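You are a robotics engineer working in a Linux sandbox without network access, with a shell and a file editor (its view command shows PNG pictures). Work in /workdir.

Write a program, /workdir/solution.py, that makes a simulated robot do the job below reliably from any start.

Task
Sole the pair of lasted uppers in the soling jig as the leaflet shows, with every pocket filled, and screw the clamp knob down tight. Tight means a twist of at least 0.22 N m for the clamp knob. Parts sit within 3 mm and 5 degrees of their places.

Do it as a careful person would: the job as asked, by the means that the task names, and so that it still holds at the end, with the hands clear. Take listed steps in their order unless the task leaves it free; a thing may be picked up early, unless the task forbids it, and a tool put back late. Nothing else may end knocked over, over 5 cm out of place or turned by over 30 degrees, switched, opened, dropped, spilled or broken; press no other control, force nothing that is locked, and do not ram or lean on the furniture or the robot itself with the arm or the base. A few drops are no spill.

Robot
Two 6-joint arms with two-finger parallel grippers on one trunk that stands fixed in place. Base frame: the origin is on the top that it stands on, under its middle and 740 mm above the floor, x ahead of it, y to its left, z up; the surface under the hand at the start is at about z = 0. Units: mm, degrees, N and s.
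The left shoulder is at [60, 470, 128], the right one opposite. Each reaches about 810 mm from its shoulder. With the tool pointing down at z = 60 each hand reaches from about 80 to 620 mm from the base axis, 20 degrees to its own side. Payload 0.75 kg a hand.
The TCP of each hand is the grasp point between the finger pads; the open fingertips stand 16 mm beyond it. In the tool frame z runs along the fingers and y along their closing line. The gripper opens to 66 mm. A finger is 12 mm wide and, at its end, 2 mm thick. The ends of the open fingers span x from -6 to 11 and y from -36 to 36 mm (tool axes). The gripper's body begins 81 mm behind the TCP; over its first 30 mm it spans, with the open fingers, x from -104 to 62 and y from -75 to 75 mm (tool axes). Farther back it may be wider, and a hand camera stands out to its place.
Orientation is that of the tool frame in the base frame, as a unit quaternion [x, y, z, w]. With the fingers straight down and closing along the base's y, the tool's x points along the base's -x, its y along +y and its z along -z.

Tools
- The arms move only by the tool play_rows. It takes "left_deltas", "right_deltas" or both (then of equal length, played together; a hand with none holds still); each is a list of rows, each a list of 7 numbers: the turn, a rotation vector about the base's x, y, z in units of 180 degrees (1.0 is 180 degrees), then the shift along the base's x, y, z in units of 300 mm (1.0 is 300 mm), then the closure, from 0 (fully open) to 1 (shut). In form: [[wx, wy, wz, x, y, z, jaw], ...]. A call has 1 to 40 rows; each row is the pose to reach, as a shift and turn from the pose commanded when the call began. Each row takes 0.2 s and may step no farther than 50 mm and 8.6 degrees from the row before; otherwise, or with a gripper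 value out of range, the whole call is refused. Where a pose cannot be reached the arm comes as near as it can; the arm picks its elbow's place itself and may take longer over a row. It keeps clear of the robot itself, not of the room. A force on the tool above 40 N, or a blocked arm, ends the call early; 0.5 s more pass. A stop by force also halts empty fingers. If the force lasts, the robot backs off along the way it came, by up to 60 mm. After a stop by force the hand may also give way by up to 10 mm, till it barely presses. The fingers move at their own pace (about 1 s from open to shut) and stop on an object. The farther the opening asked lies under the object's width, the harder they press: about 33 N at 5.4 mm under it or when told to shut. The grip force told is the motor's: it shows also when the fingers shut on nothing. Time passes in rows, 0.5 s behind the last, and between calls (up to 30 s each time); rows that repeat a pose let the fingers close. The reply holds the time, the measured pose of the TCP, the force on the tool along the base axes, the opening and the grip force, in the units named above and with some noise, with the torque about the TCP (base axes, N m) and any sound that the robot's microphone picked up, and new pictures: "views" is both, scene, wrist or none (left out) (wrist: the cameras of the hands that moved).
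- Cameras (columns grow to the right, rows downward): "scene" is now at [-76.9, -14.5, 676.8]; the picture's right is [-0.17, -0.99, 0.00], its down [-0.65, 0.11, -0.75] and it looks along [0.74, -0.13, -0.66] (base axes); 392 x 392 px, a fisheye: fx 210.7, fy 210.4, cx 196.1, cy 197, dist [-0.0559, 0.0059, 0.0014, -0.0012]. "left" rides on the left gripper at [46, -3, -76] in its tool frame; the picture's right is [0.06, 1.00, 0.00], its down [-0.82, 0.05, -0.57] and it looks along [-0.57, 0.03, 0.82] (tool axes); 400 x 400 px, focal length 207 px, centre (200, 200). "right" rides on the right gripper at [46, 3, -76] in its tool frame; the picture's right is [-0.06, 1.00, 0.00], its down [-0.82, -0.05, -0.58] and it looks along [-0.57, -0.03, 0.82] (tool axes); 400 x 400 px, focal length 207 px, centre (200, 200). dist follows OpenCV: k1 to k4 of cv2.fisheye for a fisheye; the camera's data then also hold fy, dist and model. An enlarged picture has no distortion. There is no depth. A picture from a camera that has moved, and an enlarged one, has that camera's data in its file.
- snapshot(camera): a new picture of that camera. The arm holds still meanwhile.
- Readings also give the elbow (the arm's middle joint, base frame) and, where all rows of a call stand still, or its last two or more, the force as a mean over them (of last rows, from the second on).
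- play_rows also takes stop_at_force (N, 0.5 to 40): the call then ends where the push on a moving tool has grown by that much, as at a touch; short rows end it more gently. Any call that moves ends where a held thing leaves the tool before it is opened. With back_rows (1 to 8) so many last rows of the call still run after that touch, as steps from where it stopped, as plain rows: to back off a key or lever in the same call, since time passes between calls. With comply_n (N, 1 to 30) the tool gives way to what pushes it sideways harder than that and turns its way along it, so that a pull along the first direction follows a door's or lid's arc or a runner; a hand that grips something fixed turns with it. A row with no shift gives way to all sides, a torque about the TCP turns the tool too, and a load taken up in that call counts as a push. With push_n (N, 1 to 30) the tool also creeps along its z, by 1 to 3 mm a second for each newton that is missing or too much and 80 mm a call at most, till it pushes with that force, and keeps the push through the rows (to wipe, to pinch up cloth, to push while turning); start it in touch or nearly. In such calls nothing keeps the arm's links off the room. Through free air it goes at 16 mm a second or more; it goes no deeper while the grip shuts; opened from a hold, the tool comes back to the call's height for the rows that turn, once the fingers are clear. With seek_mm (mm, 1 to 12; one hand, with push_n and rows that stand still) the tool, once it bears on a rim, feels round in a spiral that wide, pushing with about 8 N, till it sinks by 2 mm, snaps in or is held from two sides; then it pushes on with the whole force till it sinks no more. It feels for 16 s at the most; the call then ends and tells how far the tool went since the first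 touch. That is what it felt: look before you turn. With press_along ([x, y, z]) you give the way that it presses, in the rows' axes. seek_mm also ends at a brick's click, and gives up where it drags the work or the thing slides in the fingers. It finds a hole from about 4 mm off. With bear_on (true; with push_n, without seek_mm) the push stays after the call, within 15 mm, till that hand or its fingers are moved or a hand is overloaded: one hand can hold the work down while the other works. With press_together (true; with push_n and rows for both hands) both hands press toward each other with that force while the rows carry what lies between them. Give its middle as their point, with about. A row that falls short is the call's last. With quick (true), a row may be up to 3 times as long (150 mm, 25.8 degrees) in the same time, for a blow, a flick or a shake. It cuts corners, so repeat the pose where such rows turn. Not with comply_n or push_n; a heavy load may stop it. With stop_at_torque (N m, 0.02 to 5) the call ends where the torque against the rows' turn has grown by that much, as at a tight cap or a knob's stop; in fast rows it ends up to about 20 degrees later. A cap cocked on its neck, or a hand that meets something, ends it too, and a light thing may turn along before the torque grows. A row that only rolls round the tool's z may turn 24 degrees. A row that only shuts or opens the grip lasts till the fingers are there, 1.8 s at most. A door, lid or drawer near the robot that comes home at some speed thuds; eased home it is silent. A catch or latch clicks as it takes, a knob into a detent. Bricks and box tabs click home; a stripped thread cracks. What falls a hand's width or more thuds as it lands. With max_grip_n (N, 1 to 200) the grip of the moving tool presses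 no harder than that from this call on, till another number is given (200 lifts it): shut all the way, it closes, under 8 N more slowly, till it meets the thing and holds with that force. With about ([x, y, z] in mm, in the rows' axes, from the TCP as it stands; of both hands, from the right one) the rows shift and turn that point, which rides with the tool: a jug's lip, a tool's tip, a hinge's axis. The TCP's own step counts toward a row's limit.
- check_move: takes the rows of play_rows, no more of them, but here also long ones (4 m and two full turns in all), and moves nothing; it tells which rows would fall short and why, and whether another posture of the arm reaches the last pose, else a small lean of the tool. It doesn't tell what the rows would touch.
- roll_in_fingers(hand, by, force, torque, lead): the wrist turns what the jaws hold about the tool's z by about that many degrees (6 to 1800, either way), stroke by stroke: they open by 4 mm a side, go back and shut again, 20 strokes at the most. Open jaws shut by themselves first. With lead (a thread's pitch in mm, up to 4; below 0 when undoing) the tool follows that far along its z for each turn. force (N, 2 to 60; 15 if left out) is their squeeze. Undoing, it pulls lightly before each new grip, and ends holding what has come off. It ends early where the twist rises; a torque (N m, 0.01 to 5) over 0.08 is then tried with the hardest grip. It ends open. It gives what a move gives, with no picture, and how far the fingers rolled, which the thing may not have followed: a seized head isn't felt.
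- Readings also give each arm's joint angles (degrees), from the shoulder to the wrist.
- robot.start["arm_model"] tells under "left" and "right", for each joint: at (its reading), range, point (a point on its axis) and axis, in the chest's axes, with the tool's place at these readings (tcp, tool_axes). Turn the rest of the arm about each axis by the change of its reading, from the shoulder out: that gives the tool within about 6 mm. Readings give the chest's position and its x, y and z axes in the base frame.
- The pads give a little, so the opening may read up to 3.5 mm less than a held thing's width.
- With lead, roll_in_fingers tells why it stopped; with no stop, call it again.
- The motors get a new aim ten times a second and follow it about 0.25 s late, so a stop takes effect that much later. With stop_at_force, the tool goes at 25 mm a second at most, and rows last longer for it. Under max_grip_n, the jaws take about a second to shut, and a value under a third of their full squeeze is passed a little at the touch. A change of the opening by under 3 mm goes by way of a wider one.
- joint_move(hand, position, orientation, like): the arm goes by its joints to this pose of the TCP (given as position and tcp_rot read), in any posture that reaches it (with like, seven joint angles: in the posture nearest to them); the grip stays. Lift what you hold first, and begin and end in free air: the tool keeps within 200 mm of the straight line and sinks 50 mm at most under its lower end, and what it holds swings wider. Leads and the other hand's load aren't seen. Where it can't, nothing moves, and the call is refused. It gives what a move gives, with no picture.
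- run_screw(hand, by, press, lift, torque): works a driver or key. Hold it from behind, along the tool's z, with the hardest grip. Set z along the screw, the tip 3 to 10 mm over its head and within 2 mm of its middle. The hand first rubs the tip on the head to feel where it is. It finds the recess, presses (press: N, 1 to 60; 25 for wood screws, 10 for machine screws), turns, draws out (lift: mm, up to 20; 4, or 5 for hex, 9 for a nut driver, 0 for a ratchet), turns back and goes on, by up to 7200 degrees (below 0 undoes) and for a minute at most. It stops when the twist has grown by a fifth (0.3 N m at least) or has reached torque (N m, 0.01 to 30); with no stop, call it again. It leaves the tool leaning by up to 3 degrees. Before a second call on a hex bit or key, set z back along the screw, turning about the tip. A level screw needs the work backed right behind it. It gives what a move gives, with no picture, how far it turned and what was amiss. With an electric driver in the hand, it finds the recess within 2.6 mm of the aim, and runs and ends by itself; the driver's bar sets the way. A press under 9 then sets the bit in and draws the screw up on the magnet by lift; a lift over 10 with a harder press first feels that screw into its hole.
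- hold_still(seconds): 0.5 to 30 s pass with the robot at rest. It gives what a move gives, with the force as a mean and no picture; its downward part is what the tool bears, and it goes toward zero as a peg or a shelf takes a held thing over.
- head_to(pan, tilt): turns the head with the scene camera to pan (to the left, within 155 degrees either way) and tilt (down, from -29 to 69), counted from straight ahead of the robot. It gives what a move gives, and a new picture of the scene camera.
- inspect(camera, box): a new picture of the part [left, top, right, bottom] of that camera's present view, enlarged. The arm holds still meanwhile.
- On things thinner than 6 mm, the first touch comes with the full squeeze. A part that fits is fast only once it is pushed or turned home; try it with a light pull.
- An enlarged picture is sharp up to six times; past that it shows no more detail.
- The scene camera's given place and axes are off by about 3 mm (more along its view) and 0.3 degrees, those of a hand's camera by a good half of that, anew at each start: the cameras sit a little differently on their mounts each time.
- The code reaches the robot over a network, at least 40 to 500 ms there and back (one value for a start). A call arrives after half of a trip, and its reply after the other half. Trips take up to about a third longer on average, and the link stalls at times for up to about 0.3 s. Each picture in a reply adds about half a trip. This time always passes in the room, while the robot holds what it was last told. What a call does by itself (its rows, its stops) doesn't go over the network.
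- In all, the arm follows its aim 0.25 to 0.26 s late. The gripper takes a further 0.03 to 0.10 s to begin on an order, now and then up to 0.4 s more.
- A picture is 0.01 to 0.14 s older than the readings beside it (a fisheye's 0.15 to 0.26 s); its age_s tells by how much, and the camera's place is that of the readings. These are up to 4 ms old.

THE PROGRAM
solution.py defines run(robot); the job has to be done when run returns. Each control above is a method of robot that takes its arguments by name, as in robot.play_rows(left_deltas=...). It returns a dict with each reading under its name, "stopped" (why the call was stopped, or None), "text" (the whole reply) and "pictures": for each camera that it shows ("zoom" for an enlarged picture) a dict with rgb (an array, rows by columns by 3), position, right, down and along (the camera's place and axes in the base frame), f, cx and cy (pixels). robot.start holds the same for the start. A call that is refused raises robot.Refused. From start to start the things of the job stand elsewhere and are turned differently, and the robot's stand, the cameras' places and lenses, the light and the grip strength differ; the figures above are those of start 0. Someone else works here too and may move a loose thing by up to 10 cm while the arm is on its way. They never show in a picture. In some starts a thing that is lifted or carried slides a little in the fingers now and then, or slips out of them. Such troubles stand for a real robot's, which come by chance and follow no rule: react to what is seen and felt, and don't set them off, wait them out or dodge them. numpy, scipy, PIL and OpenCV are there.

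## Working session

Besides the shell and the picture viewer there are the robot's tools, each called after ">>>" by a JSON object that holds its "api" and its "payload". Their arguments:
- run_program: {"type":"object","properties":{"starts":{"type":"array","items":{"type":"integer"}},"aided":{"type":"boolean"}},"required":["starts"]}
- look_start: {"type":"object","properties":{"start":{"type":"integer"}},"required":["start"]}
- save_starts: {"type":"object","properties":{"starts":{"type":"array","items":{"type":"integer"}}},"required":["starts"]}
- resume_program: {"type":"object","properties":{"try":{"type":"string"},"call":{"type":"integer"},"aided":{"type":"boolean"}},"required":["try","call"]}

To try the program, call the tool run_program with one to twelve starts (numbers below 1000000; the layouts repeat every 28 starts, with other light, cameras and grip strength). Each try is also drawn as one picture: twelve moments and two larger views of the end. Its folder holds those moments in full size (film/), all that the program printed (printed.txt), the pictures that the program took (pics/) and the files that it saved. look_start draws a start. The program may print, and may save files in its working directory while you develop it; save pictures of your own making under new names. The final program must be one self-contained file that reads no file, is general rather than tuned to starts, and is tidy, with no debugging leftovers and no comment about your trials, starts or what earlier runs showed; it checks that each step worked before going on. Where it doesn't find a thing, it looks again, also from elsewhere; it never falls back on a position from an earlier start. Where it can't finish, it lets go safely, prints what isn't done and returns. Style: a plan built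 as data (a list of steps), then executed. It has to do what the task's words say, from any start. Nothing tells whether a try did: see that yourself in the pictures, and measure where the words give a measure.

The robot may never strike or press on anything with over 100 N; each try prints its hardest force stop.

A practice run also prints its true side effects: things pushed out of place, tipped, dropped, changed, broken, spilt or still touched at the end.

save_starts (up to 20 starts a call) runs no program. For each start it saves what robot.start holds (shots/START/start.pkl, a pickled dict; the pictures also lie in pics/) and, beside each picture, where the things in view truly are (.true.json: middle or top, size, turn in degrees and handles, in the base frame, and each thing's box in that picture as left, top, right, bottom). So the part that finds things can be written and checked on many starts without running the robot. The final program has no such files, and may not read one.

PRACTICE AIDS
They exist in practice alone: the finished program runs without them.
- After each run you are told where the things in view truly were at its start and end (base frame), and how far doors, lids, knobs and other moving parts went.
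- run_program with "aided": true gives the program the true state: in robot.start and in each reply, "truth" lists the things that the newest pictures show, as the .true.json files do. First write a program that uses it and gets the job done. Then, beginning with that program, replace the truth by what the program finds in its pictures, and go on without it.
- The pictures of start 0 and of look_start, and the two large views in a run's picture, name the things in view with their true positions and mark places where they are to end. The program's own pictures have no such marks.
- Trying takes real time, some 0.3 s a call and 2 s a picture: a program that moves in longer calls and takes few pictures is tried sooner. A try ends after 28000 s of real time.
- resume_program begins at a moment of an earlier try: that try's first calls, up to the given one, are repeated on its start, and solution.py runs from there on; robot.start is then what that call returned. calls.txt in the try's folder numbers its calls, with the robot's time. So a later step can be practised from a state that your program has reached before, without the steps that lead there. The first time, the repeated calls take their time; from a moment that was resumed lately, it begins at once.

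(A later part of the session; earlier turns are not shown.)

```bash
cd /workdir; ls; wc -l src/*.py; cat mk.py; cat ed.py
```

```text
L.py
R.py
S.py
a.py
armobs.pkl
dev.py
ed.py
explib.py
jigobs.pkl
jigobs2.pkl
kin.py
knob_cases.pkl
lay
m_arm.py
m_bel.py
m_blk.py
m_c.py
m_c2.py
m_cams.py
m_cap.py
m_chk.py
m_chk2.py
m_chk3.py
m_far.py
m_finger.py
m_flush.py
m_fric.py
m_jig.py
m_jig2.py
m_jig3.py
m_knob.py
m_knob2.py
m_leaf.py
m_leaf2.py
m_mid.py
m_miss.py
m_mos.py
m_mount.py
m_mount2.py
m_one.py
m_one2.py
m_out.py
m_out2.py
m_own.py
m_pad.py
m_pad2.py
m_pad3.py
m_parts.py
m_plan.py
m_reach.py
m_ref.py
m_rest.py
m_score.py
m_seat.py
m_st.py
m_stiff.py
m_sur.py
m_sur2.py
m_tap.py
m_tilt.py
m_tilt2.py
m_tilt3.py
m_up2.py
m_up3.py
m_upper.py
m_wall.py
m_wall2.py
m_z.py
mk.py
model_bar.pkl
model_cap.pkl
model_knob.pkl
model_light.pkl
model_midsole.pkl
model_outsole.pkl
model_outsole2.pkl
model_outsole3.pkl
model_pad.pkl
model_shank.pkl
model_upper.pkl
model_upper2.pkl
mont.py
partviews.pkl
pics
runs
shots
solution.py
src
src_021
src_023
src_028
src_032
src_034
src_038
start0
t_cal.py
t_col.py
t_dev.py
t_fine.py
t_fric.py
t_prec.py
t_sur.py
x_bar.py
x_chk.py
x_knob.py
x_lag.py
x_pad.py
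x_press.py
x_shank.py
x_sunk.py
x_tap.py
  132 src/a_geo.py
  310 src/b_fit.py
  259 src/c_arm.py
  210 src/d_shapes.py
  310 src/e_scene.py
  161 src/f_plan.py
  573 src/g_job.py
 1955 total
import sys,glob
# mk.py [extra file | python statement]... -> solution.py from src/*.py
s=''.join(open(f).read() for f in sorted(glob.glob('src/*.py')))
import base64
for e in sys.argv[1:]: s+='\nRESUME='+repr(base64.b64encode(open(e,'rb').read()))+'\n' if e.endswith('.pkl') else '\n\n'+(open(e).read() if e.endswith('.py') else e+'\n')
open('solution.py','w').write(s); compile(s,'solution.py','exec'); print(len(s.splitlines()),'lines')
def sub(f,a,b,n=1):
    f='/workdir/src/'+f if '/' not in f and f[1]=='_' and f[0] in 'abcdefgh' else f
    s=open(f).read(); assert s.count(a)>=1,(f,a); open(f,'w').write(s.replace(a,b,n))
def between(f,a,b,new):
    f='/workdir/src/'+f if '/' not in f and f[1]=='_' and f[0] in 'abcdefgh' else f
    s=open(f).read(); i=s.index(a); j=s.index(b,i) if b else len(s); open(f,'w').write(s[:i]+new+s[j:])
```

```bash
cd /workdir; sed -n 1,700p src/g_job.py
```

```text
# ---------------------------------------------------------------- the job

Step = namedtuple('Step', 'action name side kind base seat entry', defaults=[None] * 5)
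"""Put a part of a kind on the base at the seat (in the base's frame); it is guided over the last entry mm."""


def soling_plan():
    def pocket(side, centre):
        return shift(centre[0], centre[1] * SIDES[side], MIDSOLE_BED - POCKET_DEPTH)

    def place(side, name, *details):
        return Step('place', f'{side} {name}', side, *details)

    steps = [Step('prepare', 'finding the things')]
    steps += [place(side, 'outsole', OUTSOLE[side], 'jig', shift(2.6, 62 * sign, PLATE_TOP), 6) for side, sign in SIDES.items()]
    steps += [place(side, 'midsole', MIDSOLE[side], f'{side} outsole', shift(z=OUTSOLE_FLOOR), 6) for side in SIDES]
    steps += [place(side, kind.name, kind, f'{side} midsole', pocket(side, centre), POCKET_DEPTH)
              for kind, centre in ((SHANK, SHANK_POCKET), (LIGHT, LIGHT_POCKET)) for side in SIDES]
    steps += [place(side, f'{where} pad', PAD, f'{side} midsole', pocket(side, centre), POCKET_DEPTH)
              for side in SIDES for where, centre in zip(('heel', 'outer', 'inner'), ROUND_POCKETS)]
    steps += [place(side, 'upper', UPPER[side], f'{side} midsole', shift(z=MIDSOLE_BED), 6) for side in SIDES]
    steps += [place(side, 'cap', CAP, f'{side} upper', shift(NECK[0], NECK[1] * sign, CAP_SEAT), NECK_TOP - CAP_SEAT)
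              for side, sign in SIDES.items()]
    steps += [Step('place', 'press bar', None, BAR, 'jig', flat(STUD_X, 0, BAR_SEAT, 90), STUD_TOP - BAR_SEAT),
              Step('place', 'clamp knob', None, KNOB, 'jig', shift(STUD_X, 0, THREAD_START), STUD_TOP - THREAD_START),
              Step('tighten', 'tightening', base='clamp knob'),
              Step('check_clamp', 'checking the clamp', base='clamp knob'),
              Step('clear_hands', 'clearing the hands')]
    return steps


PLAN = soling_plan()
SEATED = [0.4, 0.4, 0.2, 0.1, 0.1, 0.3]  # how closely a part keeps to its seat
PROBES = (0, 0, 1.5, -1.5, 0, 2.5, -2.5, 0)  # offsets along the camera's line of sight, where it judges worst
STROKE, PITCH, TIGHT = 300.0, 1.25, 0.42  # the twist that counts as tight leaves room for the wrist's friction
VANTAGES = ((0, 10, -40), (80, 15, -100), (-60, 22, -60), (-140, 22, -50), (30, 25, -30), (-100, 12, -60), (120, 22, -70),
            (-30, 28, -90), (0, 5, 0), (90, 5, 0), (-90, 5, 0), (180, 5, 0))  # the left hand's yaw, lean and the lean's bearing


def sinks(step):
    """Whether the part goes wholly into a pocket, where the fingertips cannot follow it."""
    return step.entry == step.kind.height


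def proud(part, seat):
    """How far the highest point of a part's lower edge stands above its seat."""
    return carry(inv(seat) @ part.pose(), at_height(part.kind.blocks[0][0], 0))[:, 2].max()


def likeness(part, before, after):
    """How alike the near top edge of a held part shows in two pictures; it moves far if the part swings in the fingers."""
    way = unit(inv(part.local())[:2, 0])
    edge = [*(way * ((part.kind.blocks[0][0] @ way).max() - 0.5)), part.kind.height - 0.3]
    centre = before.pixels(carry(inv(part.parent.mount()) @ part.local(), [edge]))[0] + [0, 2]

    def slopes(view, half):
        grid = np.stack(np.meshgrid(np.arange(-10, 11), np.arange(-half, half + 1)), 2)
        return np.diff(np.log(view.colours(centre + grid) + 10), axis=0)

    return cv2.matchTemplate(slopes(after, 5), slopes(before, 4), cv2.TM_CCOEFF_NORMED).max()


class Job:
    """Carries out the steps of the plan."""

    def __init__(self, robot):
        self.robot, self.belief = robot, Belief()
        self.arms = [Arm(robot, side, self.belief) for side in SIDES]
        self.scene = Scene(robot, self.belief, [step.kind for step in PLAN if step.kind])
        self.placed, self.failed_holds, self.strictness = {'jig': self.scene.jig}, set(), 1.0

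    # getting about

    def held(self, arm):
        return next((part for part in self.scene.parts if part.known and part.parent is arm), None)

    @staticmethod
    def rest(arm):
        return arm.solve(shift(230, 560 * SIDES[arm.side], 330) @ DOWN)

    def park(self, arm):
        if norm(arm.joints - self.rest(arm)) > 10:
            self.drive(arm, self.rest(arm))

    def drive(self, arm, joints):
        part = self.held(arm)
        points = hand_points(max(arm.gap, FULL_GAP * (1 - arm.closure)))
        if part:
            points = np.vstack([points, carry(part.local(), part.kind.skin)])
        arm.follow(route(arm, self.scene.ground(part), points, joints))

    @staticmethod
    def rise(arm, height):
        """Go straight up; after a stop, this also makes the commanded pose known again."""
        T = arm.pose()
        stages = [raised(arm, T, T[2, 3] + height * share) for share in np.linspace(0.2, 1, 5)]
        arm.follow([joints for joints in stages if joints is not None] or [arm.joints], learn=arm.synced)
        if not arm.synced:
            arm.jump(arm.joints)

    def travel(self, arm, T, gap=None):
        """Go to T, or as near as the arm reaches, with the other arm out of the way; the fingers go to the gap meanwhile."""
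        if gap is not None:
            arm.closure = closure_for(gap)
        for other in self.arms:
            if other is not arm:
                self.park(other)
        joints = raised(arm, T, 0)
        if joints is None:
            raise Trouble('the pose is out of reach')
        self.drive(arm, joints)

    # finding things

    def vantages(self, arm, point, distance):
        """Tool poses, with room all round, from which the hand's camera looks at a point in various ways."""
        sign, ground = SIDES[arm.side], self.scene.ground()
        for yaw, lean, bearing in VANTAGES:
            R = turn('z', sign * bearing) @ turn('y', -lean) @ turn('z', sign * (yaw - bearing)) @ DOWN
            eye = point - distance * carry(R, [-0.2, 0, 0.98])
            T = shift(*(eye - carry(R, arm.mount()[:3, 3]))) @ R
            if arm.slack(arm.solve(T)) >= 0 and ground.room(carry(shift(z=-20) @ T, hand_points(FULL_GAP))) >= 15 and not arm.barred(T, FULL_GAP):
                yield T

    def nearest_first(self, point):
        return sorted(self.arms, key=lambda arm: norm(arm.shoulder - point))

    def prepare(self, step):
        scene = self.scene
        for arm in self.arms:
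            arm.jump(self.rest(arm))
        views = scene.tiles()
        scene.find_fixtures(views)
        scene.find_parts(views, scene.head_camera, ['head'])
        for arm in self.arms:
            self.calibrate(arm)
        self.search()

    def survey(self):
        """Find the loose parts anew; those that lie elsewhere than before may have fallen, and need a closer look."""
        scene = self.scene
        lying_about = [part for part in scene.loose() if not part.known or part.parent is None]
        before = [(part.kind, part.middle()) for part in lying_about if part.known and not part.unsure]
        for part in lying_about:
            part.known = False
        scene.find_parts(scene.tiles(), scene.head_camera, ['head'])
        self.search()
        for part in lying_about:
            part.unsure = part.known and (part.middle()[2] > 1 or all(
                norm(part.middle() - middle) > 10 for kind, middle in before if kind is part.kind))

    def search(self):
        """Look with the hands' cameras for the parts that the head does not see."""
        scene = self.scene
        corners = [carry(scene.leaflet.pose(), [110, y, 0]) for y in (-260, 260)]
        others = [np.array([x, y * sign, 0]) for x, y in ((420, 500), (380, 260), (120, 200)) for sign in (-1, 1)]
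        for point in corners + [carry(scene.jig.pose(), [0, y, 20]) for y in (-60, 60)] + others:
            if not scene.missing():
                break
            arm = self.nearest_first(point)[0]
            for T in islice(self.vantages(arm, point, 330), 1):
                self.travel(arm, T, FULL_GAP)
                self.find_by_hand(arm)

    def find_by_hand(self, arm):
        self.scene.find_parts([arm.view()], lambda view, values: arm.camera(values), arm.groups)

    def examine(self, part):
        """Look from several sides at a part that may lie aslant, on something, or otherwise than the head saw it."""
        ground, point = self.scene.ground(part), part.middle()
        part.put(part.pose() if part.parent else ground.resting(part.kind, levelled(part.pose())), free(4, 6))
        for arm, T in islice(((arm, T) for arm in self.nearest_first(point) for T in self.vantages(arm, point, 210)), 3):
            self.travel(arm, T, FULL_GAP)
            try:
                self.observe(arm, [part], search=20)
            except Trouble:
                part.known = False
                self.find_by_hand(arm)
                if not part.known:
                    raise
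                part.loosen(free(2, 4))
        in_the_open = ground.room(carry(levelled(part.pose()), part.kind.feet + [0, 0, 0.5])) >= 2
        if in_the_open or part.middle()[2] < 2.5 and tilt_of(part.pose()) < 200 / part.kind.length:
            part.put(levelled(part.pose()), lying(1, 1))
        part.unsure = False

    def calibrate(self, arm):
        """Learn the arm's errors from looks at the jig in various postures."""
        jig, count = self.scene.jig, 0
        for T in self.vantages(arm, carry(jig.pose(), [0, 10 * SIDES[arm.side], 10]), 330):
            self.travel(arm, T)
            view = arm.view()
            if not count:
                self.fit_mount(arm, view)
            rolls = [{(arm.groups[0], 5): roll} for roll in ((0,) if count else (-5, 0, 5))]
            fit = self.scene.look(arm, view, [jig], 24 if count else 40, rolls, (10, 5, 3, 2), near=0)
            if fit.score[jig] > 0.5:
                self.belief.accept(fit)
                count += 1
            if count == 5:
                break
        if count < 2:
            raise Trouble(f'the {arm.side} hand does not see the jig')

    def fit_mount(self, arm, view):
        """Learn how the camera sits on the hand from the outlines of the fingers."""
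        def layout_from(values):
            return [(view, FINGERS[s], inv(arm.mount(values)) @ shift(y=s * arm.gap / 2), True) for s in (-1, 1)]

        offsets = product((-3, 0, 3), (-3, 0, 3), (-8, -4, 0, 4, 8))
        guesses = [{(arm.groups[2], axis): offset for axis, offset in enumerate(xyz)} for xyz in offsets]
        self.belief.accept(self.belief.fit(arm.groups[2:], layout_from, guesses=guesses))

    def observe(self, arm, focus, search=0, least=0.4):
        """Look at these things with the hand's camera and take in what is seen."""
        view, fits = arm.view(), []
        for reach in sorted({search, 10, 30}):
            fits.append(self.scene.look(arm, view, focus, reach))
            if fits[-1].score[focus[0]] > 0.72:
                break
        fit = max(fits, key=lambda fit: fit.score[focus[0]] - fit.surprise / 100)
        if fit.score[focus[0]] < least * self.strictness:
            raise Trouble(f'the {focus[0].kind.name} is not where it should be')
        self.belief.accept(fit)
        return view

    def step_back(self, arm):
        """Move the hand so that its camera sees aslant what lies below the fingers."""
        T, ground = arm.pose(), self.scene.ground()
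        back = unit(T[:3, 0] * [1, 1, 0])
        for way, lift in ((60, 0), (60, 25), (35, 0)):
            goal = shift(*(way * back)) @ shift(z=lift) @ T
            if arm.slack(arm.solve(goal)) >= 0 and ground.room(carry(goal, hand_points(FULL_GAP))) >= 8:
                return self.travel(arm, goal, FULL_GAP)

    # picking and placing

    def candidates(self, step):
        """The loose parts that suit a step. One that has fallen on something comes first; else each side keeps to its own."""
        parts = [part for part in self.scene.loose(step.kind) if part.known]
        if not parts:
            raise Trouble(f'no {step.kind.name} is in sight')
        for part in parts:
            if part.unsure:
                self.examine(part)
        count = sum(other.kind is step.kind and other.side == step.side and other.name not in self.placed for other in PLAN)
        perched = [part for part in parts if part.middle()[2] > 2.5]
        return perched or sorted(parts, key=lambda part: -SIDES.get(step.side, 0) * part.pose()[1, 3])[:count]

    def placings(self, step, holds, ground):
        """The ways in which these holds fit a part on its way into a step's seat."""
        lift = step.entry + 0.6 - step.kind.grips[0].tips if sinks(step) else 0
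        return stations(holds, ground, step.kind, shift(z=lift) @ self.placed[step.base].pose() @ step.seat, step.entry + 6)

    def choose(self, step):
        """The part for a step, how to move it, and a spot on the table if it has to be set down on the way."""
        holds = [(arm, grasp) for arm, grasp in product(self.arms, grasps(step.kind)) if (arm, id(grasp)) not in self.failed_holds]
        exact = [(arm, grasp) for arm, grasp in holds if grasp.cost < ROUGH]
        options = []
        for part in self.candidates(step):
            ground = self.scene.ground(part)
            places = self.placings(step, exact, ground)
            choice = next(permitted(pairings(stations(exact, ground, step.kind, part.pose()), places)), NO_CHOICE)
            options.append((choice.cost, part, choice, None))
            if choice.cost > 14:
                cost, first_leg, spot = relay(holds, ground, part, places)
                options.append((max(14, cost - 4), part, first_leg, spot))
            if choice.cost < 6:
                break
        cost, *best = min(options, key=lambda option: option[0])
        if cost == np.inf:
            self.rake(best[0])
            raise Trouble(f'no grip fitted the {step.kind.name} where it lay')
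        return best

    def rake(self, part):
        """Draw a part over the table, out into the open, if there is a way."""
        for _, arm, tool, gap, way in islice(rakes(self.arms, self.scene.ground(part), part), 1):
            tool = shift(*-part.middle()) @ tool
            self.travel(arm, shift(*part.middle() + [0, 0, part.kind.height + 50]) @ tool, gap)
            part.loosen(lying(3, 3))
            self.observe(arm, [part], search=20)
            tool = shift(*part.middle()) @ tool
            arm.come_down(shift(z=15) @ tool, 2, 3)
            arm.go(tool, 3, learn=False)
            arm.go(shift(*way) @ tool, 5, learn=False)
            arm.go(shift(*0.9 * way + [0, 0, 25]) @ tool, 8, learn=False)

    def pick(self, part, choice):
        arm, grasp, kind = choice.arm, choice.grasp, part.kind

        def goal(height):
            return part.pose() @ shift(z=height) @ turn('z', choice.turn) @ grasp.tool

        room = self.scene.ground(part).room(carry(goal(0), hand_points(grasp.width + 5)))
        above = kind.height + 7 - carry(grasp.tool, hand_points(grasp.width + 12))[:, 2].min()
        self.travel(arm, goal(above + 60), grasp.width + 5 + np.clip(room - 1, 0, 7))
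        part.loosen(lying(3, 3))
        part.unsure = True
        self.observe(arm, [part], search=20)
        self.failed_holds.add((arm, id(grasp)))
        arm.go(goal(above))
        part.loosen(lying(1, 1))
        self.observe(arm, [part])
        if norm((arm.pose() - goal(above))[:2, 3]) > 1.5:
            arm.come_down(goal(above - 2), 2, 4)
        arm.come_down(goal(0.5), 2.5)
        if (arm.pose() - goal(0.5))[2, 3] > 5:
            raise Trouble(f'the fingers do not get down round the {kind.name}')
        arm.set_gap(0)
        if not grasp.width - 4.5 < arm.gap < grasp.width + 4:
            raise Trouble(f'the fingers did not close on the {kind.name}')
        found, pivot = inv(arm.pose()) @ part.pose() @ turn('z', choice.turn), grasp.tool @ shift(*FINGERTIP.mean(0))
        miss = untwist(inv(pivot) @ grasp.tool @ found @ pivot) * [1, 0, 1, 0.5, 1, 0]
        about = 0.2 if kind.round else np.clip(kind.length / 60, 0.7, 2)
        part.put(inv(grasp.tool) @ pivot @ twist(miss) @ inv(pivot), [1.2, 0.7, 1.2, about, about, about], arm, pivot)
        part.width, part.unsure = grasp.width, False
        self.failed_holds.clear()
        arm.go(shift(z=25) @ arm.pose(), 8)

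    def lay_down(self, part, spot):
        """Set a held part on the table, and let go."""
        arm = part.parent
        goal = spot @ inv(part.local())
        self.travel(arm, shift(z=30) @ goal)
        arm.go(shift(z=-4) @ goal, 4, learn=False)
        arm.set_gap(part.width + 9)
        part.put(spot, lying(2, 2))
        self.rise(arm, 45)

    def insert(self, part, choice, step):
        """Work a held part into its seat, and let go. A part that sinks goes in gently, till the fingertips meet the rim."""
        arm, base, entry = choice.arm, self.placed[step.base], step.entry
        seat = step.seat @ turn('z', choice.place_turn)

        def goal(height):
            return shift(z=height) @ base.pose() @ seat @ inv(part.local())

        def observe(slide, least=0.4):
            part.loosen(free(slide, 0 if part.kind.round else slide * part.kind.length / 100))
            return self.observe(arm, [part, base], least=least)

        self.travel(arm, goal(entry + 30))
        if base is not self.scene.jig:
            base.loosen(lying(0.3, 0.3))
        observe(1.0)
        lead, views = np.zeros(3), []
        for attempt, probe in enumerate(PROBES):
            arm.go(goal(entry + 7), 8)
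            views.append(observe(0.5))
            stop = entry - carry(inv(part.local()), FINGERTIP)[:, 2].min()
            heights = (entry + 2, stop + 0.2, stop - 1.3) if sinks(step) else (entry + 2, entry - 6, -2.5)
            probe, push, pace = (-0.6, 0, 0.36) if sinks(step) else (probe, 4, 0.8)
            aside = unit(arm.pose()[:3, 0] * [1, 1, 0]) * probe
            arm.wiggle_in(*(shift(*lead + aside) @ goal(height) for height in heights), min(1.6 + 0.2 * attempt, 2.2), push, pace)
            view = observe(0.0, 0.2) if sinks(step) else observe(0.5)
            miss = (part.pose() - base.pose() @ seat)[:3, 3] - aside
            print('   miss', untwist(inv(base.pose() @ seat) @ part.pose()).round(1), 'proud', round(miss[2] - stop if sinks(step) else proud(part, base.pose() @ seat), 1), 'stop', round(stop, 1), arm.force, 'like', round(likeness(part, views[0], view), 2) if sinks(step) else '')
            if not sinks(step):
                if proud(part, base.pose() @ seat) < min(0.52 + 0.06 * attempt, 0.72) * entry:
                    break
            elif likeness(part, views[0], view) < 0.27:
                raise Trouble(f'the {part.kind.name} has swung in the fingers')
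            elif miss[2] < min(stop + 1.8, entry - max(2.5 - 0.5 * attempt, 1.5)) and norm(miss[:2]) < 2.2:
                break
            lead -= [*np.clip(0.5 * miss[:2], -1.5, 1.5), 0.8 * (attempt < 4 and norm(miss[:2]) < 1.2)]
        else:
            raise Trouble(f'the {part.kind.name} does not go into its place')
        arm.set_gap(part.width + 5)
        part.put(seat, [0.6, 0.6, 2.5, 2, 2, 1.5], base)
        part.unsure = True

    def feels_flush(self, part, choice):
        """Press a part down into its pocket with the fingertips, which must then be level with the pocket's rim."""
        arm, base, kind = choice.arm, part.parent, part.kind

        def goal(height):
            return base.pose() @ part.before @ shift(z=kind.height - kind.grips[0].tips + height) @ choice.grasp.tool

        arm.go(goal(14), 6)
        arm.set_gap(1)
        depth = 2.5
        for attempt in range(4):
            arm.wiggle_in(goal(7), goal(2), goal(-depth), 1.0 + 0.4 * attempt, 3)
            height = carry(inv(base.pose() @ part.before) @ arm.pose(), FINGERTIP)[:, 2].min() - kind.height
            print('   touch', round(height, 1), arm.force)
            depth += 1.0 if arm.force[2] > 8 else 3.0
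            arm.go(goal(20), 8)
            if -5 < height < 2.0:
                return True
        return False

    def looks_seated(self, part, choice, step):
        arm = choice.arm
        self.rise(arm, 30)
        self.step_back(arm)
        self.observe(arm, [part], least=0.3)
        print('   rests', self.belief[part.name].round(1), round(proud(part, part.parent.pose() @ part.before), 1))
        return proud(part, part.parent.pose() @ part.before) < max(4.0, 0.3 * step.entry)

    def fetch(self, step):
        """Bring a part to a step's seat, by way of the table if no one grip does it, and check that it is down."""
        part, choice, spot = self.choose(step)
        if spot is not None:
            self.pick(part, choice)
            self.lay_down(part, spot @ turn('z', choice.place_turn))
            part, choice, spot = self.choose(step)
            if spot is not None:
                raise Trouble(f'the {step.kind.name} still lies awkwardly')
        self.pick(part, choice)
        self.insert(part, choice, step)
        if not (self.feels_flush(part, choice) if sinks(step) else self.looks_seated(part, choice, step)):
            raise Trouble(f'the {step.kind.name} is not down in its place')
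        return part

    def already_sunk(self, step):
        """The part that sight and touch show to be in a step's pocket already, after a mishap, or None."""
        base = self.placed[step.base]
        holds = [(arm, grasp) for arm, grasp in product(self.arms, grasps(step.kind)) if grasp.cost < ROUGH]
        for part in self.scene.loose(step.kind):
            if part.known and norm((part.pose() - base.pose() @ step.seat)[:2, 3]) < 12:
                found = part.pose()
                for choice in self.placings(step, holds, self.scene.ground(part))[:1]:
                    self.travel(choice.arm, shift(z=35) @ choice.tool, choice.grasp.width + 12)
                    part.put(step.seat @ turn('z', choice.turn), SEATED, base)
                    part.done = True
                    fit = self.scene.look(choice.arm, choice.arm.view(), [part, base], 10)
                    part.done, part.unsure = False, True
                    print('   sunk?', round(fit.score[part], 2), round(fit.surprise, 1), fit.values[part.name].round(1))
                    if fit.score[part] > 0.45 and fit.score[base] > 0.45:
                        self.belief.accept(fit)
                        if self.feels_flush(part, choice):
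                            return part
                    part.put(found, lying(3, 3))
        return None

    def place(self, step):
        part = sinks(step) and self.already_sunk(step) or self.fetch(step)
        part.put(part.before @ twist(self.belief[part.name] * [1, 1, 0, 0, 0, 1]), SEATED, part.parent)
        part.done, self.placed[step.name] = True, part

    # tightening

    def wrench(self, knob):
        """The arm and the tool's pose, in the knob's frame, from which the last joint has a long stroke about its axis."""
        for lean in range(9):
            for arm in self.nearest_first(knob.middle()):
                way = carry(inv(knob.pose()), arm.shoulder)
                tool = shift(z=11) @ turn('z', np.degrees(np.arctan2(way[1], way[0]))) @ turn('y', lean) @ DOWN @ shift(z=-14)
                if min(arm.slack(arm.solve(shift(z=z) @ knob.pose() @ tool @ turn('z', 90))) for z in (0, 10)) >= 2:
                    roll = arm.solve(knob.pose() @ tool)[5] * arm.sense[5]
                    return arm, tool @ turn('z', -STROKE / 2 - roll)
        raise Trouble('the knob is out of reach')

    def bar_askew(self, arm):
        """By how many degrees the hand's camera sees the bar turned out of its place."""
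        bar = self.placed['press bar']
        bar.loosen([0.3, 0.3, 0, 0, 0, 8])
        self.belief.accept(self.scene.look(arm, arm.view(), [bar], guesses=[{(bar.name, 5): yaw} for yaw in range(-21, 22, 7)]))
        print('   bar', round(wrap(yaw_of(bar.local()) - 90, 180), 1), bar.local()[:3, 3].round(1))
        return wrap(yaw_of(bar.local()) - 90, 180)

    def turn_bar(self, degrees):
        """Take hold of the bar beside the knob, and turn it about the stud."""
        bar = self.placed['press bar']
        choice = next(permitted(stations(product(self.arms, grasps(BAR)), self.scene.ground(bar), BAR, bar.pose())), None)
        if choice:
            arm = choice.arm
            self.travel(arm, shift(z=30) @ choice.tool, choice.grasp.width + 14)
            arm.come_down(shift(z=2) @ choice.tool, 2)
            arm.set_gap(0)
            arm.go(bar.pose() @ turn('z', degrees) @ inv(bar.pose()) @ arm.pose(), 2)
            arm.set_gap(choice.grasp.width + 14)
            self.rise(arm, 40)

    def stroke(self, arm, knob, tool):
        """Grip the knob, turn it as far as the wrist goes, and let go; whether it has got tight."""
        arm.come_down(knob.pose() @ tool, 1.5, 2)
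        arm.set_gap(0)
        if not knob.width - 4.5 < arm.gap < knob.width + 2.5 or carry(inv(knob.pose()) @ arm.pose(), FINGERTIP)[:, 2].min() < 3:
            raise Trouble('the fingers did not close well on the knob')
        first, tight = arm.joints[5], False
        try:
            arm.roll(STROKE, 6, stop_at_torque=0.12)
        except Trouble:
            for _ in range(60):
                if arm.twist > TIGHT or arm.joints[5] * arm.sense[5] > 168:
                    break
                arm.roll(3, 1.5)
                print(f'   tw {abs(arm.joints[5] - first):.1f} lag {abs(arm.aim[5] - arm.joints[5]):.1f} {arm.twist:.2f} gap {arm.gap}')
            tight = arm.twist > TIGHT
        print('   stroke', round(abs(arm.joints[5] - first)), round(arm.twist, 2), (arm.pose()[:3, 3] - knob.pose()[:3, 3]).round(1), knob.pose()[2, 3].round(1))
        knob.before = shift(z=-PITCH * abs(arm.joints[5] - first) / 360) @ knob.before
        arm.set_gap(knob.width + 12)
        if not arm.synced:
            self.rise(arm, 30)
        return tight

    def tighten(self, step):
        knob = self.placed[step.base]
        arm, tool = self.wrench(knob)
        print('  wrench', arm.side, np.degrees(np.arccos(-tool[2, 2])))
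        self.travel(arm, shift(z=22) @ knob.pose() @ tool, knob.width + 12)
        for _ in range(14):
            knob.loosen([0, 0, 0.25, 0, 0, 0])
            self.observe(arm, [knob], least=0.3)
            askew = self.bar_askew(arm)
            if abs(askew) > 3.5:
                self.turn_bar(-askew)
                raise Trouble('the bar had turned')
            if self.stroke(arm, knob, tool):
                return
            arm.follow(between(arm, arm.joints, arm.solve(shift(z=9) @ knob.pose() @ tool)), learn=False)
        raise Trouble('the knob does not get tight')

    def check_clamp(self, step):
        knob = self.placed[step.base]
        arm, tool = self.wrench(knob)
        self.travel(arm, shift(z=30) @ knob.pose() @ tool, FULL_GAP)
        self.step_back(arm)
        knob.loosen([0, 0, 2, 0, 0, 0])
        self.observe(arm, [knob], least=0.3)
        print('   tight', knob.pose()[2, 3].round(1))
        if knob.local()[2, 3] > BAR_SEAT + BAR.height + 5.5 or abs(self.bar_askew(arm)) > 5:
            raise Trouble('the knob and the bar do not sit right')

    # when something goes wrong

    def empty_hand(self, arm):
        """Get a hand empty and up in free air, from whatever state."""
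        part = self.held(arm)
        if part and arm.gap < part.width - 5:
            part.known, part = False, None
        if not part and arm.closure == 1:
            arm.set_gap(arm.gap + 8)
        if arm.pose()[2, 3] < 200 or not arm.synced:
            self.rise(arm, 45)
        if part:
            ground, points = self.scene.ground(part), hand_points(part.width + 9)
            spots = [spot @ turn('z', t) for spot in free_spots(ground, part.kind, (220, 0.5 * arm.shoulder[1])) for t in part.kind.turns]
            self.lay_down(part, min(spots, key=lambda spot: station_cost(arm, ground, points, spot @ inv(part.local()), 30)))

    def clear_hands(self, step=None):
        for arm in self.arms:
            self.empty_hand(arm)
        for arm in self.arms:
            self.park(arm)

    def carry_out(self, step):
        """Do a step; after a mishap, take stock and begin it again, and make do with fainter outlines."""
        for attempt in range(8):
            self.strictness = max(0.65, 1 - 0.18 * attempt)
            try:
                if attempt and self.scene.leaflet.known:
                    self.clear_hands()
                    self.survey()
                getattr(self, step.action)(step)
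                return True
            except (Trouble, self.robot.Refused) as trouble:
                print(f'{step.name}: {trouble}')
        return False


def run(robot):
    job = Job(robot)
    for number, step in enumerate(PLAN):
        if not job.carry_out(step):
            print('Not done:', ', '.join(step.name for step in PLAN[number:-1]))
            if job.scene.leaflet.known:
                job.carry_out(PLAN[-1])
            return
```

```bash
cd /workdir; cat src/a_geo.py src/b_fit.py
```

```text
import re
from collections import namedtuple
from functools import cache
from itertools import cycle, islice, product

import cv2
import numpy as np
from scipy.optimize import linprog
from scipy.spatial import ConvexHull
from scipy.spatial.transform import Rotation


# ---------------------------------------------------------------- geometry (mm; poses are 4 x 4)

def pose(p=(0, 0, 0), R=None):
    T = np.eye(4)
    T[:3, 3] = p
    if R is not None:
        T[:3, :3] = R
    return T


def turn(axis, degrees):
    c, s = np.cos(np.radians(degrees)), np.sin(np.radians(degrees))
    i, j = {'x': (1, 2), 'y': (2, 0), 'z': (0, 1)}[axis]
    T = np.eye(4)
    T[i, i], T[i, j], T[j, i], T[j, j] = c, -s, s, c
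    return T


def shift(x=0.0, y=0.0, z=0.0):
    return pose((x, y, z))


def flat(x, y, z, yaw):
    return shift(x, y, z) @ turn('z', yaw)


def twist(v):
    """The pose of a shift (mm) and a rotation vector (degrees)."""
    return pose(v[:3], cv2.Rodrigues(np.radians(np.asarray(v[3:6], float)))[0])


def untwist(T):
    return np.r_[T[:3, 3], Rotation.from_matrix(T[:3, :3]).as_rotvec(degrees=True)]


def inv(T):
    return np.linalg.inv(T)


def carry(T, points):
    return np.asarray(points, float) @ T[:3, :3].T + T[:3, 3]


def yaw_of(T):
    return np.degrees(np.arctan2(T[1, 0], T[0, 0]))


def levelled(T):
    return flat(*T[:2, 3], 0, yaw_of(T))


def tilt_of(T):
    return np.degrees(np.arccos(np.clip(T[2, 2], -1, 1)))


def wrap(degrees, period=360.0):
    return (degrees + period / 2) % period - period / 2


def norm(v):
    return np.linalg.norm(v, axis=-1)


def unit(v):
    return v / (norm(v)[..., None] + 1e-12)


def circle(radius, count=24, x=0.0, y=0.0):
    a = np.arange(count) * 2 * np.pi / count
    return np.c_[x + radius * np.cos(a), y + radius * np.sin(a)]


def rectangle(length, width, x=0.0, y=0.0):
    return np.array([[1, -1], [1, 1], [-1, 1], [-1, -1]]) * [length / 2, width / 2] + [x, y]


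def at_height(outline, z):
    return np.c_[outline, np.full(len(outline), float(z))]


def prism(outline, low, high):
    return np.vstack([at_height(outline, low), at_height(outline, high)])


def grown(outline, by):
    """A closed anticlockwise outline, moved outward."""
    along = unit(np.roll(outline, -1, 0) - outline)
    out = np.c_[along[:, 1], -along[:, 0]]
    mitre = out + np.roll(out, 1, 0)
    return outline + by * mitre / np.sum(mitre * out, 1)[:, None]


def oval(length, width, squareness, x=0.0, count=24):
    c = circle(1.0, count)
    return np.sign(c) * np.abs(c) ** (2 / squareness) * [length / 2, width / 2] + [x, 0]


def mirrored(points):
    """The same outline or line on the other side of the x axis, running the same way round."""
    points = np.array(points, float)[::-1]
    points[:, 1] *= -1
    return points


def band(outer, inner):
    return np.vstack([outer, outer[:1], inner[:1], inner[::-1]])


def bevelled(outline, height, bevel):
    return np.vstack([prism(outline, bevel, height - bevel), prism(grown(outline, -bevel), 0, height)])


def skin(corners, spacing):
    """Points all over the convex hull of these corners."""
    points = []
    for a, b, c in corners[ConvexHull(corners, qhull_options='QJ').simplices]:
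        n = int(max(norm(b - a), norm(c - a), norm(c - b)) / spacing) + 1
        points += [a + (b - a) * i / n + (c - a) * j / n for i in range(n + 1) for j in range(n + 1 - i)]
    _, first = np.unique(np.round(np.array(points) / spacing), axis=0, return_index=True)
    return np.vstack([corners, np.array(points)[first]])


# ---------------------------------------------------------------- fitting shapes to the edges in pictures

class Shape:
    """Corner points, with the convex pieces, marked lines and solids that are made of them.

    A look is a colour weighting that rises from the inside of an edge to its outside.
    """

    def __init__(self, margin=1.5):
        self.margin = margin
        self.points = np.zeros((0, 3))
        self.pieces, self.lines, self.solids = [], [], []

    def _keep(self, points):
        first = len(self.points)
        self.points = np.vstack([self.points, points])
        return np.arange(first, len(self.points))

    def piece(self, points, look, either=False, group=None, weight=1.0):
        """A convex piece whose silhouette shows; the pieces of a group have one silhouette."""
        self.pieces.append((self._keep(points), look, either, group, weight))
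        return self

    def line(self, points, look, either=False, weight=1.0, closed=True):
        """An edge that runs anticlockwise round its inside; a closed one shows only from above."""
        index = self._keep(points)
        self.lines.append((np.r_[index, index[0]] if closed else index, look, either, weight))
        return self

    def solid(self, points):
        """A convex body that hides what lies behind it."""
        self.solids.append(np.unique(ConvexHull(points).equations.round(4), axis=0))
        return self


class View:
    """A picture without distortion, and its camera's pose as given."""

    def __init__(self, picture):
        self.rgb = picture['rgb'].astype(np.float32)
        self.f = float(picture['f'])
        self.centre = np.array([picture['cx'], picture['cy']], float) - 0.5
        axes = np.array([picture['right'], picture['down'], picture['along']]).T
        self.given = pose(picture['position'], Rotation.from_matrix(axes).as_matrix())
        self.size = np.array(self.rgb.shape[1::-1])

    def pixels(self, points):
        return self.centre + self.f * points[:, :2] / np.maximum(points[:, 2:], 1.0)

    def rays(self, pixels):
        return np.c_[(np.atleast_2d(pixels) - self.centre) / self.f, np.ones(len(np.atleast_2d(pixels)))]

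    def colours(self, pixels):
        maps = pixels.astype(np.float32).reshape(len(pixels), -1, 2)
        found = cv2.remap(self.rgb, maps, None, cv2.INTER_LINEAR, borderMode=cv2.BORDER_REPLICATE)
        return found.reshape(*pixels.shape[:-1], 3)


def hidden(points, shape, T, margin):
    """Which points (camera frame) lie behind the solids of a shape at T."""
    back = inv(T)
    eye, ends = back[:3, 3], carry(back, points)
    result = np.zeros(len(points), bool)
    for planes in shape.solids:
        start = planes[:, :3] @ eye + planes[:, 3] - margin
        rate = (ends - eye) @ planes[:, :3].T
        meet = -start / np.where(np.abs(rate) < 1e-9, 1e-9, rate)
        enter = np.where(rate < 0, meet, 0).max(1)
        leave = np.where(rate >= 0, meet, 1).min(1)
        result |= np.maximum(enter, 0) < np.minimum(leave, 1)
    return result


class Edges:
    """Sample points on the edges that a shape at T (camera frame) shows in a view."""

    def __init__(self, view, shape, T, covers, spacing=4.0):
        seen = carry(T, shape.points)
        flat_points = view.pixels(seen)
        spans, unions = [], {}
        for index, look, either, group, weight in shape.pieces:
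            if seen[index, 2].min() < 12:
                continue
            ring = index[cv2.convexHull(flat_points[index].astype(np.float32), returnPoints=False).ravel()]
            if weight:
                spans.append((np.r_[ring, ring[0]], 1.0, look, either, group, weight))
            if group:
                mask = unions.setdefault(group, np.zeros(view.size[::-1], np.uint8))
                cv2.fillConvexPoly(mask, np.round(flat_points[ring] * 16).astype(np.int32), 1, shift=4)
        eye_height = inv(T)[2, 3]
        for index, look, either, weight in shape.lines:
            if index[0] != index[-1] or eye_height > shape.points[index, 2].max():
                spans.append((index, -1.0, look, either, None, weight))
        parts = [self._sample(view, seen, flat_points, span, unions, spacing) for span in spans]
        table = np.vstack(parts) if parts else np.zeros((0, 12))
        first, second, share = table[:, 0].astype(int), table[:, 1].astype(int), table[:, 2:3]
        points = seen[first] * (1 - share) + seen[second] * share
        keep = np.ones(len(table), bool)
        for other, where, margin in covers:
            keep &= ~hidden(points, other, where, margin)
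        table = table[keep]
        self.first, self.second, self.share = first[keep], second[keep], share[keep]
        self.pixels, self.normals, self.looks = table[:, 3:5], table[:, 5:7], table[:, 7:10]
        self.either, self.weights = table[:, 10] > 0, table[:, 11]
        self.view, self.points = view, self.among(shape.points)

    @staticmethod
    def _sample(view, seen, flat_points, span, unions, spacing):
        ring, side, look, either, group, weight = span
        a, b = ring[:-1], ring[1:]
        ahead = (seen[a, 2] > 12) & (seen[b, 2] > 12)
        a, b = a[ahead], b[ahead]
        step = flat_points[b] - flat_points[a]
        lengths = norm(step)
        ends = np.cumsum(lengths)
        if not len(ends) or ends[-1] < 2 * spacing:
            return np.zeros((0, 12))
        marks = np.arange(spacing / 2, ends[-1], spacing)
        k = np.searchsorted(ends, marks)
        t = 1 - (ends[k] - marks) / np.maximum(lengths[k], 1e-9)
        pixels = flat_points[a[k]] + t[:, None] * step[k]
        normals = side * unit(np.c_[step[k, 1], -step[k, 0]])
        share = t * seen[a[k], 2] / (t * seen[a[k], 2] + (1 - t) * seen[b[k], 2])
        table = np.c_[a[k], b[k], share, pixels, normals, np.tile([*look, either, weight], (len(k), 1))]
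        table = table[np.all((pixels > 3) & (pixels < view.size - 4), 1)]
        if group:
            beyond = np.round(table[:, 3:5] + 2.0 * table[:, 5:7]).astype(int)
            table = table[unions[group][beyond[:, 1], beyond[:, 0]] == 0]
        return table

    def __len__(self):
        return len(self.pixels)

    def among(self, points):
        return points[self.first] * (1 - self.share) + points[self.second] * self.share

    def offsets(self, T, points=None):
        """How far the samples have moved outward, in pixels, if the shape is at T."""
        moved = self.view.pixels(carry(T, self.points if points is None else points))
        return np.sum((moved - self.pixels) * self.normals, 1)

    def scan(self, reach):
        """Find the candidate edges along each sample's normal: their offsets and strengths."""
        steps = np.arange(-reach - 2, reach + 3.0)
        across = np.c_[-self.normals[:, 1], self.normals[:, 0]]
        grid = self.pixels[:, None] + steps[:, None] * self.normals[:, None]
        colours = sum(self.view.colours(grid + side * across[:, None]) for side in (-1, 0, 1)) / 3
        value = np.einsum('nsc,nc->ns', colours, self.looks)
        slope = value[:, 2:] - value[:, :-2]
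        slope = np.where(self.either[:, None], np.abs(slope), slope)
        left, mid, right = slope[:, :-2], slope[:, 1:-1], slope[:, 2:]
        peak = (mid > left) & (mid >= right)
        self.found = steps[2:-2] + np.where(peak, (right - left) / np.maximum(4 * mid - 2 * left - 2 * right, 1e-6), 0)
        level = colours.max(2)
        contrast = mid / (np.maximum(level[:, 4:], level[:, :-4]) + 30)
        self.strength = np.where(peak, np.clip((contrast - 0.02) / 0.12, 0, 1) + 0.3 * np.clip(contrast, 0, 1), 0)

    def choose(self, offsets, spread):
        """The likeliest candidate for each sample, and how much it counts."""
        score = self.strength * np.exp(-0.5 * ((self.found - offsets[:, None]) / spread) ** 2)
        best = score.argmax(1)
        rows = np.arange(len(best))
        return self.found[rows, best], np.minimum(score[rows, best], 1.0)

    def vote(self, reach):
        """The shift of the whole pattern within the picture that meets the most edges, and its score."""
        pad = reach + 2
        smooth = cv2.GaussianBlur(self.view.rgb, (0, 0), 1.3)
        level = cv2.dilate(smooth.max(2), np.ones((5, 5), np.uint8))[..., None] + 30
        slopes = [np.pad(np.gradient(smooth, axis=a) / level, ((pad, pad), (pad, pad), (0, 0))) for a in (1, 0)]
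        total = np.zeros((2 * reach + 1,) * 2)
        for (u, v), n, look, either in zip(np.round(self.pixels).astype(int) + pad, self.normals, self.looks, self.either):
            window = np.s_[v - reach:v + reach + 1, u - reach:u + reach + 1]
            slope = (n[0] * slopes[0][window] + n[1] * slopes[1][window]) @ look
            total += np.tanh((np.abs(slope) * 0.6 if either else np.maximum(slope, 0)) / 0.05)
        v, u = np.unravel_index(total.argmax(), total.shape)
        return np.array([u - reach, v - reach], float), total.max() / max(len(self), 1)


def edges_in(layout, spacing=4.0):
    """The edges of every tracked shape. A layout lists (view, shape, pose in the camera frame, tracked)."""
    return [Edges(view, shape, T, [(s, W, s.margin) for v, s, W, _ in layout if v is view and s is not shape], spacing)
            for view, shape, T, tracked in layout if tracked]


def tracked_poses(layout):
    return [T for _, _, T, tracked in layout if tracked]


def linearise(layout_of, x, edges):
    """The change of each sample's pixel position with the unknowns."""
    def pixels(values):
        return np.vstack([e.view.pixels(carry(T, e.points)) for e, T in zip(edges, tracked_poses(layout_of(values)))])
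    base = pixels(x)
    return np.stack([(pixels(x + step) - base) / 0.01 for step in 0.01 * np.eye(len(x))], 2)


def coarse_fit(layout_of, x, information, reach):
    """Move the unknowns so that the first tracked shape lies where its pattern fits best."""
    edges = edges_in(layout_of(x), 6.0)[:1]
    if len(edges[0]) < 6:
        return x, 0.0
    offset, score = edges[0].vote(reach)
    J = linearise(layout_of, x, edges).reshape(-1, len(x))
    weight = 10.0 / len(edges[0])
    wanted = np.tile(offset, len(edges[0]))
    return x + np.linalg.solve(weight * J.T @ J + information, weight * J.T @ wanted), score


class Fit:
    """The unknowns that lay the tracked shapes on their edges, given a prior round zero."""

    NOISE = 1.0

    def __init__(self, layout_of, x, information, reaches=(8, 4, 2)):
        for reach in reaches:
            edges = edges_in(layout_of(x))
            J = np.einsum('nk,nkj->nj', np.vstack([e.normals for e in edges]), linearise(layout_of, x, edges))
            cuts = np.cumsum([len(e) for e in edges])[:-1]
            trust = np.concatenate([e.weights for e in edges]) / self.NOISE ** 2
            step = np.zeros(len(x))
            for e in edges:
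                if len(e):
                    e.scan(reach + 1)
            for spread in np.geomspace(reach * 0.6, max(0.7, reach * 0.2), 6):
                picks = [e.choose(o, spread) if len(e) else (o, o) for e, o in zip(edges, np.split(J @ step, cuts))]
                found, weight = (np.concatenate(column) for column in zip(*picks))
                weighted = J.T * (weight * trust / max(1.0, spread))
                step = np.linalg.solve(weighted @ J + information, weighted @ found - information @ x)
            x = x + step
        self.x, self.edges, self.picks = x, edges, picks
        self.evidence = weighted @ J
        self.covariance = np.linalg.inv(self.evidence + information)
        self.counts = [len(e) for e in edges]
        self.scores = [float(np.average(w, weights=e.weights)) if len(e) else 0.0 for e, (_, w) in zip(edges, picks)]
        self.merit = np.dot(self.scores, self.counts) / max(sum(self.counts), 1)


def prior(*deviations):
    return np.diag(1.0 / np.square(np.concatenate([np.atleast_1d(d) for d in deviations]).astype(float)))


class Belief:
    """Named groups of unknowns with one joint Gaussian estimate."""

    def __init__(self):
        self.mean, self.covariance, self.index = np.zeros(0), np.zeros((0, 0)), {}

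    def __getitem__(self, name):
        return self.mean[self.index[name]]

    def reset(self, name, deviations):
        if name not in self.index:
            self.index[name] = np.arange(len(self.mean), len(self.mean) + len(deviations))
            self.mean = np.pad(self.mean, (0, len(deviations)))
            self.covariance = np.pad(self.covariance, (0, len(deviations)))
        self.fade(name, 0.0, deviations)

    def fade(self, name, kept, deviations):
        """Let a group forget what it knew, down to the kept share."""
        i = self.index[name]
        self.mean[i] *= kept
        self.covariance[i] *= kept
        self.covariance[:, i] *= kept
        self.covariance[i, i] += (1 - kept ** 2) * np.square(deviations)

    def loosen(self, name, deviations):
        i = self.index[name]
        self.covariance[i, i] += np.square(deviations)

    def deviation(self, name):
        return np.sqrt(np.diag(self.covariance)[self.index[name]])

    def fit(self, names, layout_from, reaches=(8, 4, 2), search=0, guesses=({},)):
        """Fit these groups to pictures; layout_from takes their values. The belief stays as it is.

        Each guess maps (group, place) to a first offset; the best of the fits that begin there is given.
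        """
        index = np.concatenate([self.index[n] for n in names])
        known = {n: self.mean[i] for n, i in self.index.items()}
        cuts = np.cumsum([len(self.index[n]) for n in names])[:-1]
        information = np.linalg.inv(self.covariance[np.ix_(index, index)])

        def values(x):
            return {**known, **dict(zip(names, np.split(self.mean[index] + x, cuts)))}

        def layout_of(x):
            return layout_from(values(x))

        def fit_from(guess):
            x = np.zeros(len(index))
            for (name, place), offset in guess.items():
                x[index == self.index[name][place]] = offset
            if search:
                x, _ = coarse_fit(layout_of, x, information, search)
            fit = Fit(layout_of, x, information, reaches)
            fit.index, fit.information, fit.values = index, information, values(fit.x)
            fit.surprise = float(np.sqrt(fit.x @ information @ fit.x))
            return fit

        return max(map(fit_from, guesses), key=lambda fit: fit.merit - fit.surprise / 100)

    def accept(self, fit):
        gain = self.covariance[:, fit.index] @ fit.information
        self.mean = self.mean + gain @ fit.x
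        change = self.covariance[np.ix_(fit.index, fit.index)] - fit.covariance
        self.covariance = self.covariance - gain @ change @ gain.T
        self.covariance = (self.covariance + self.covariance.T) / 2
```

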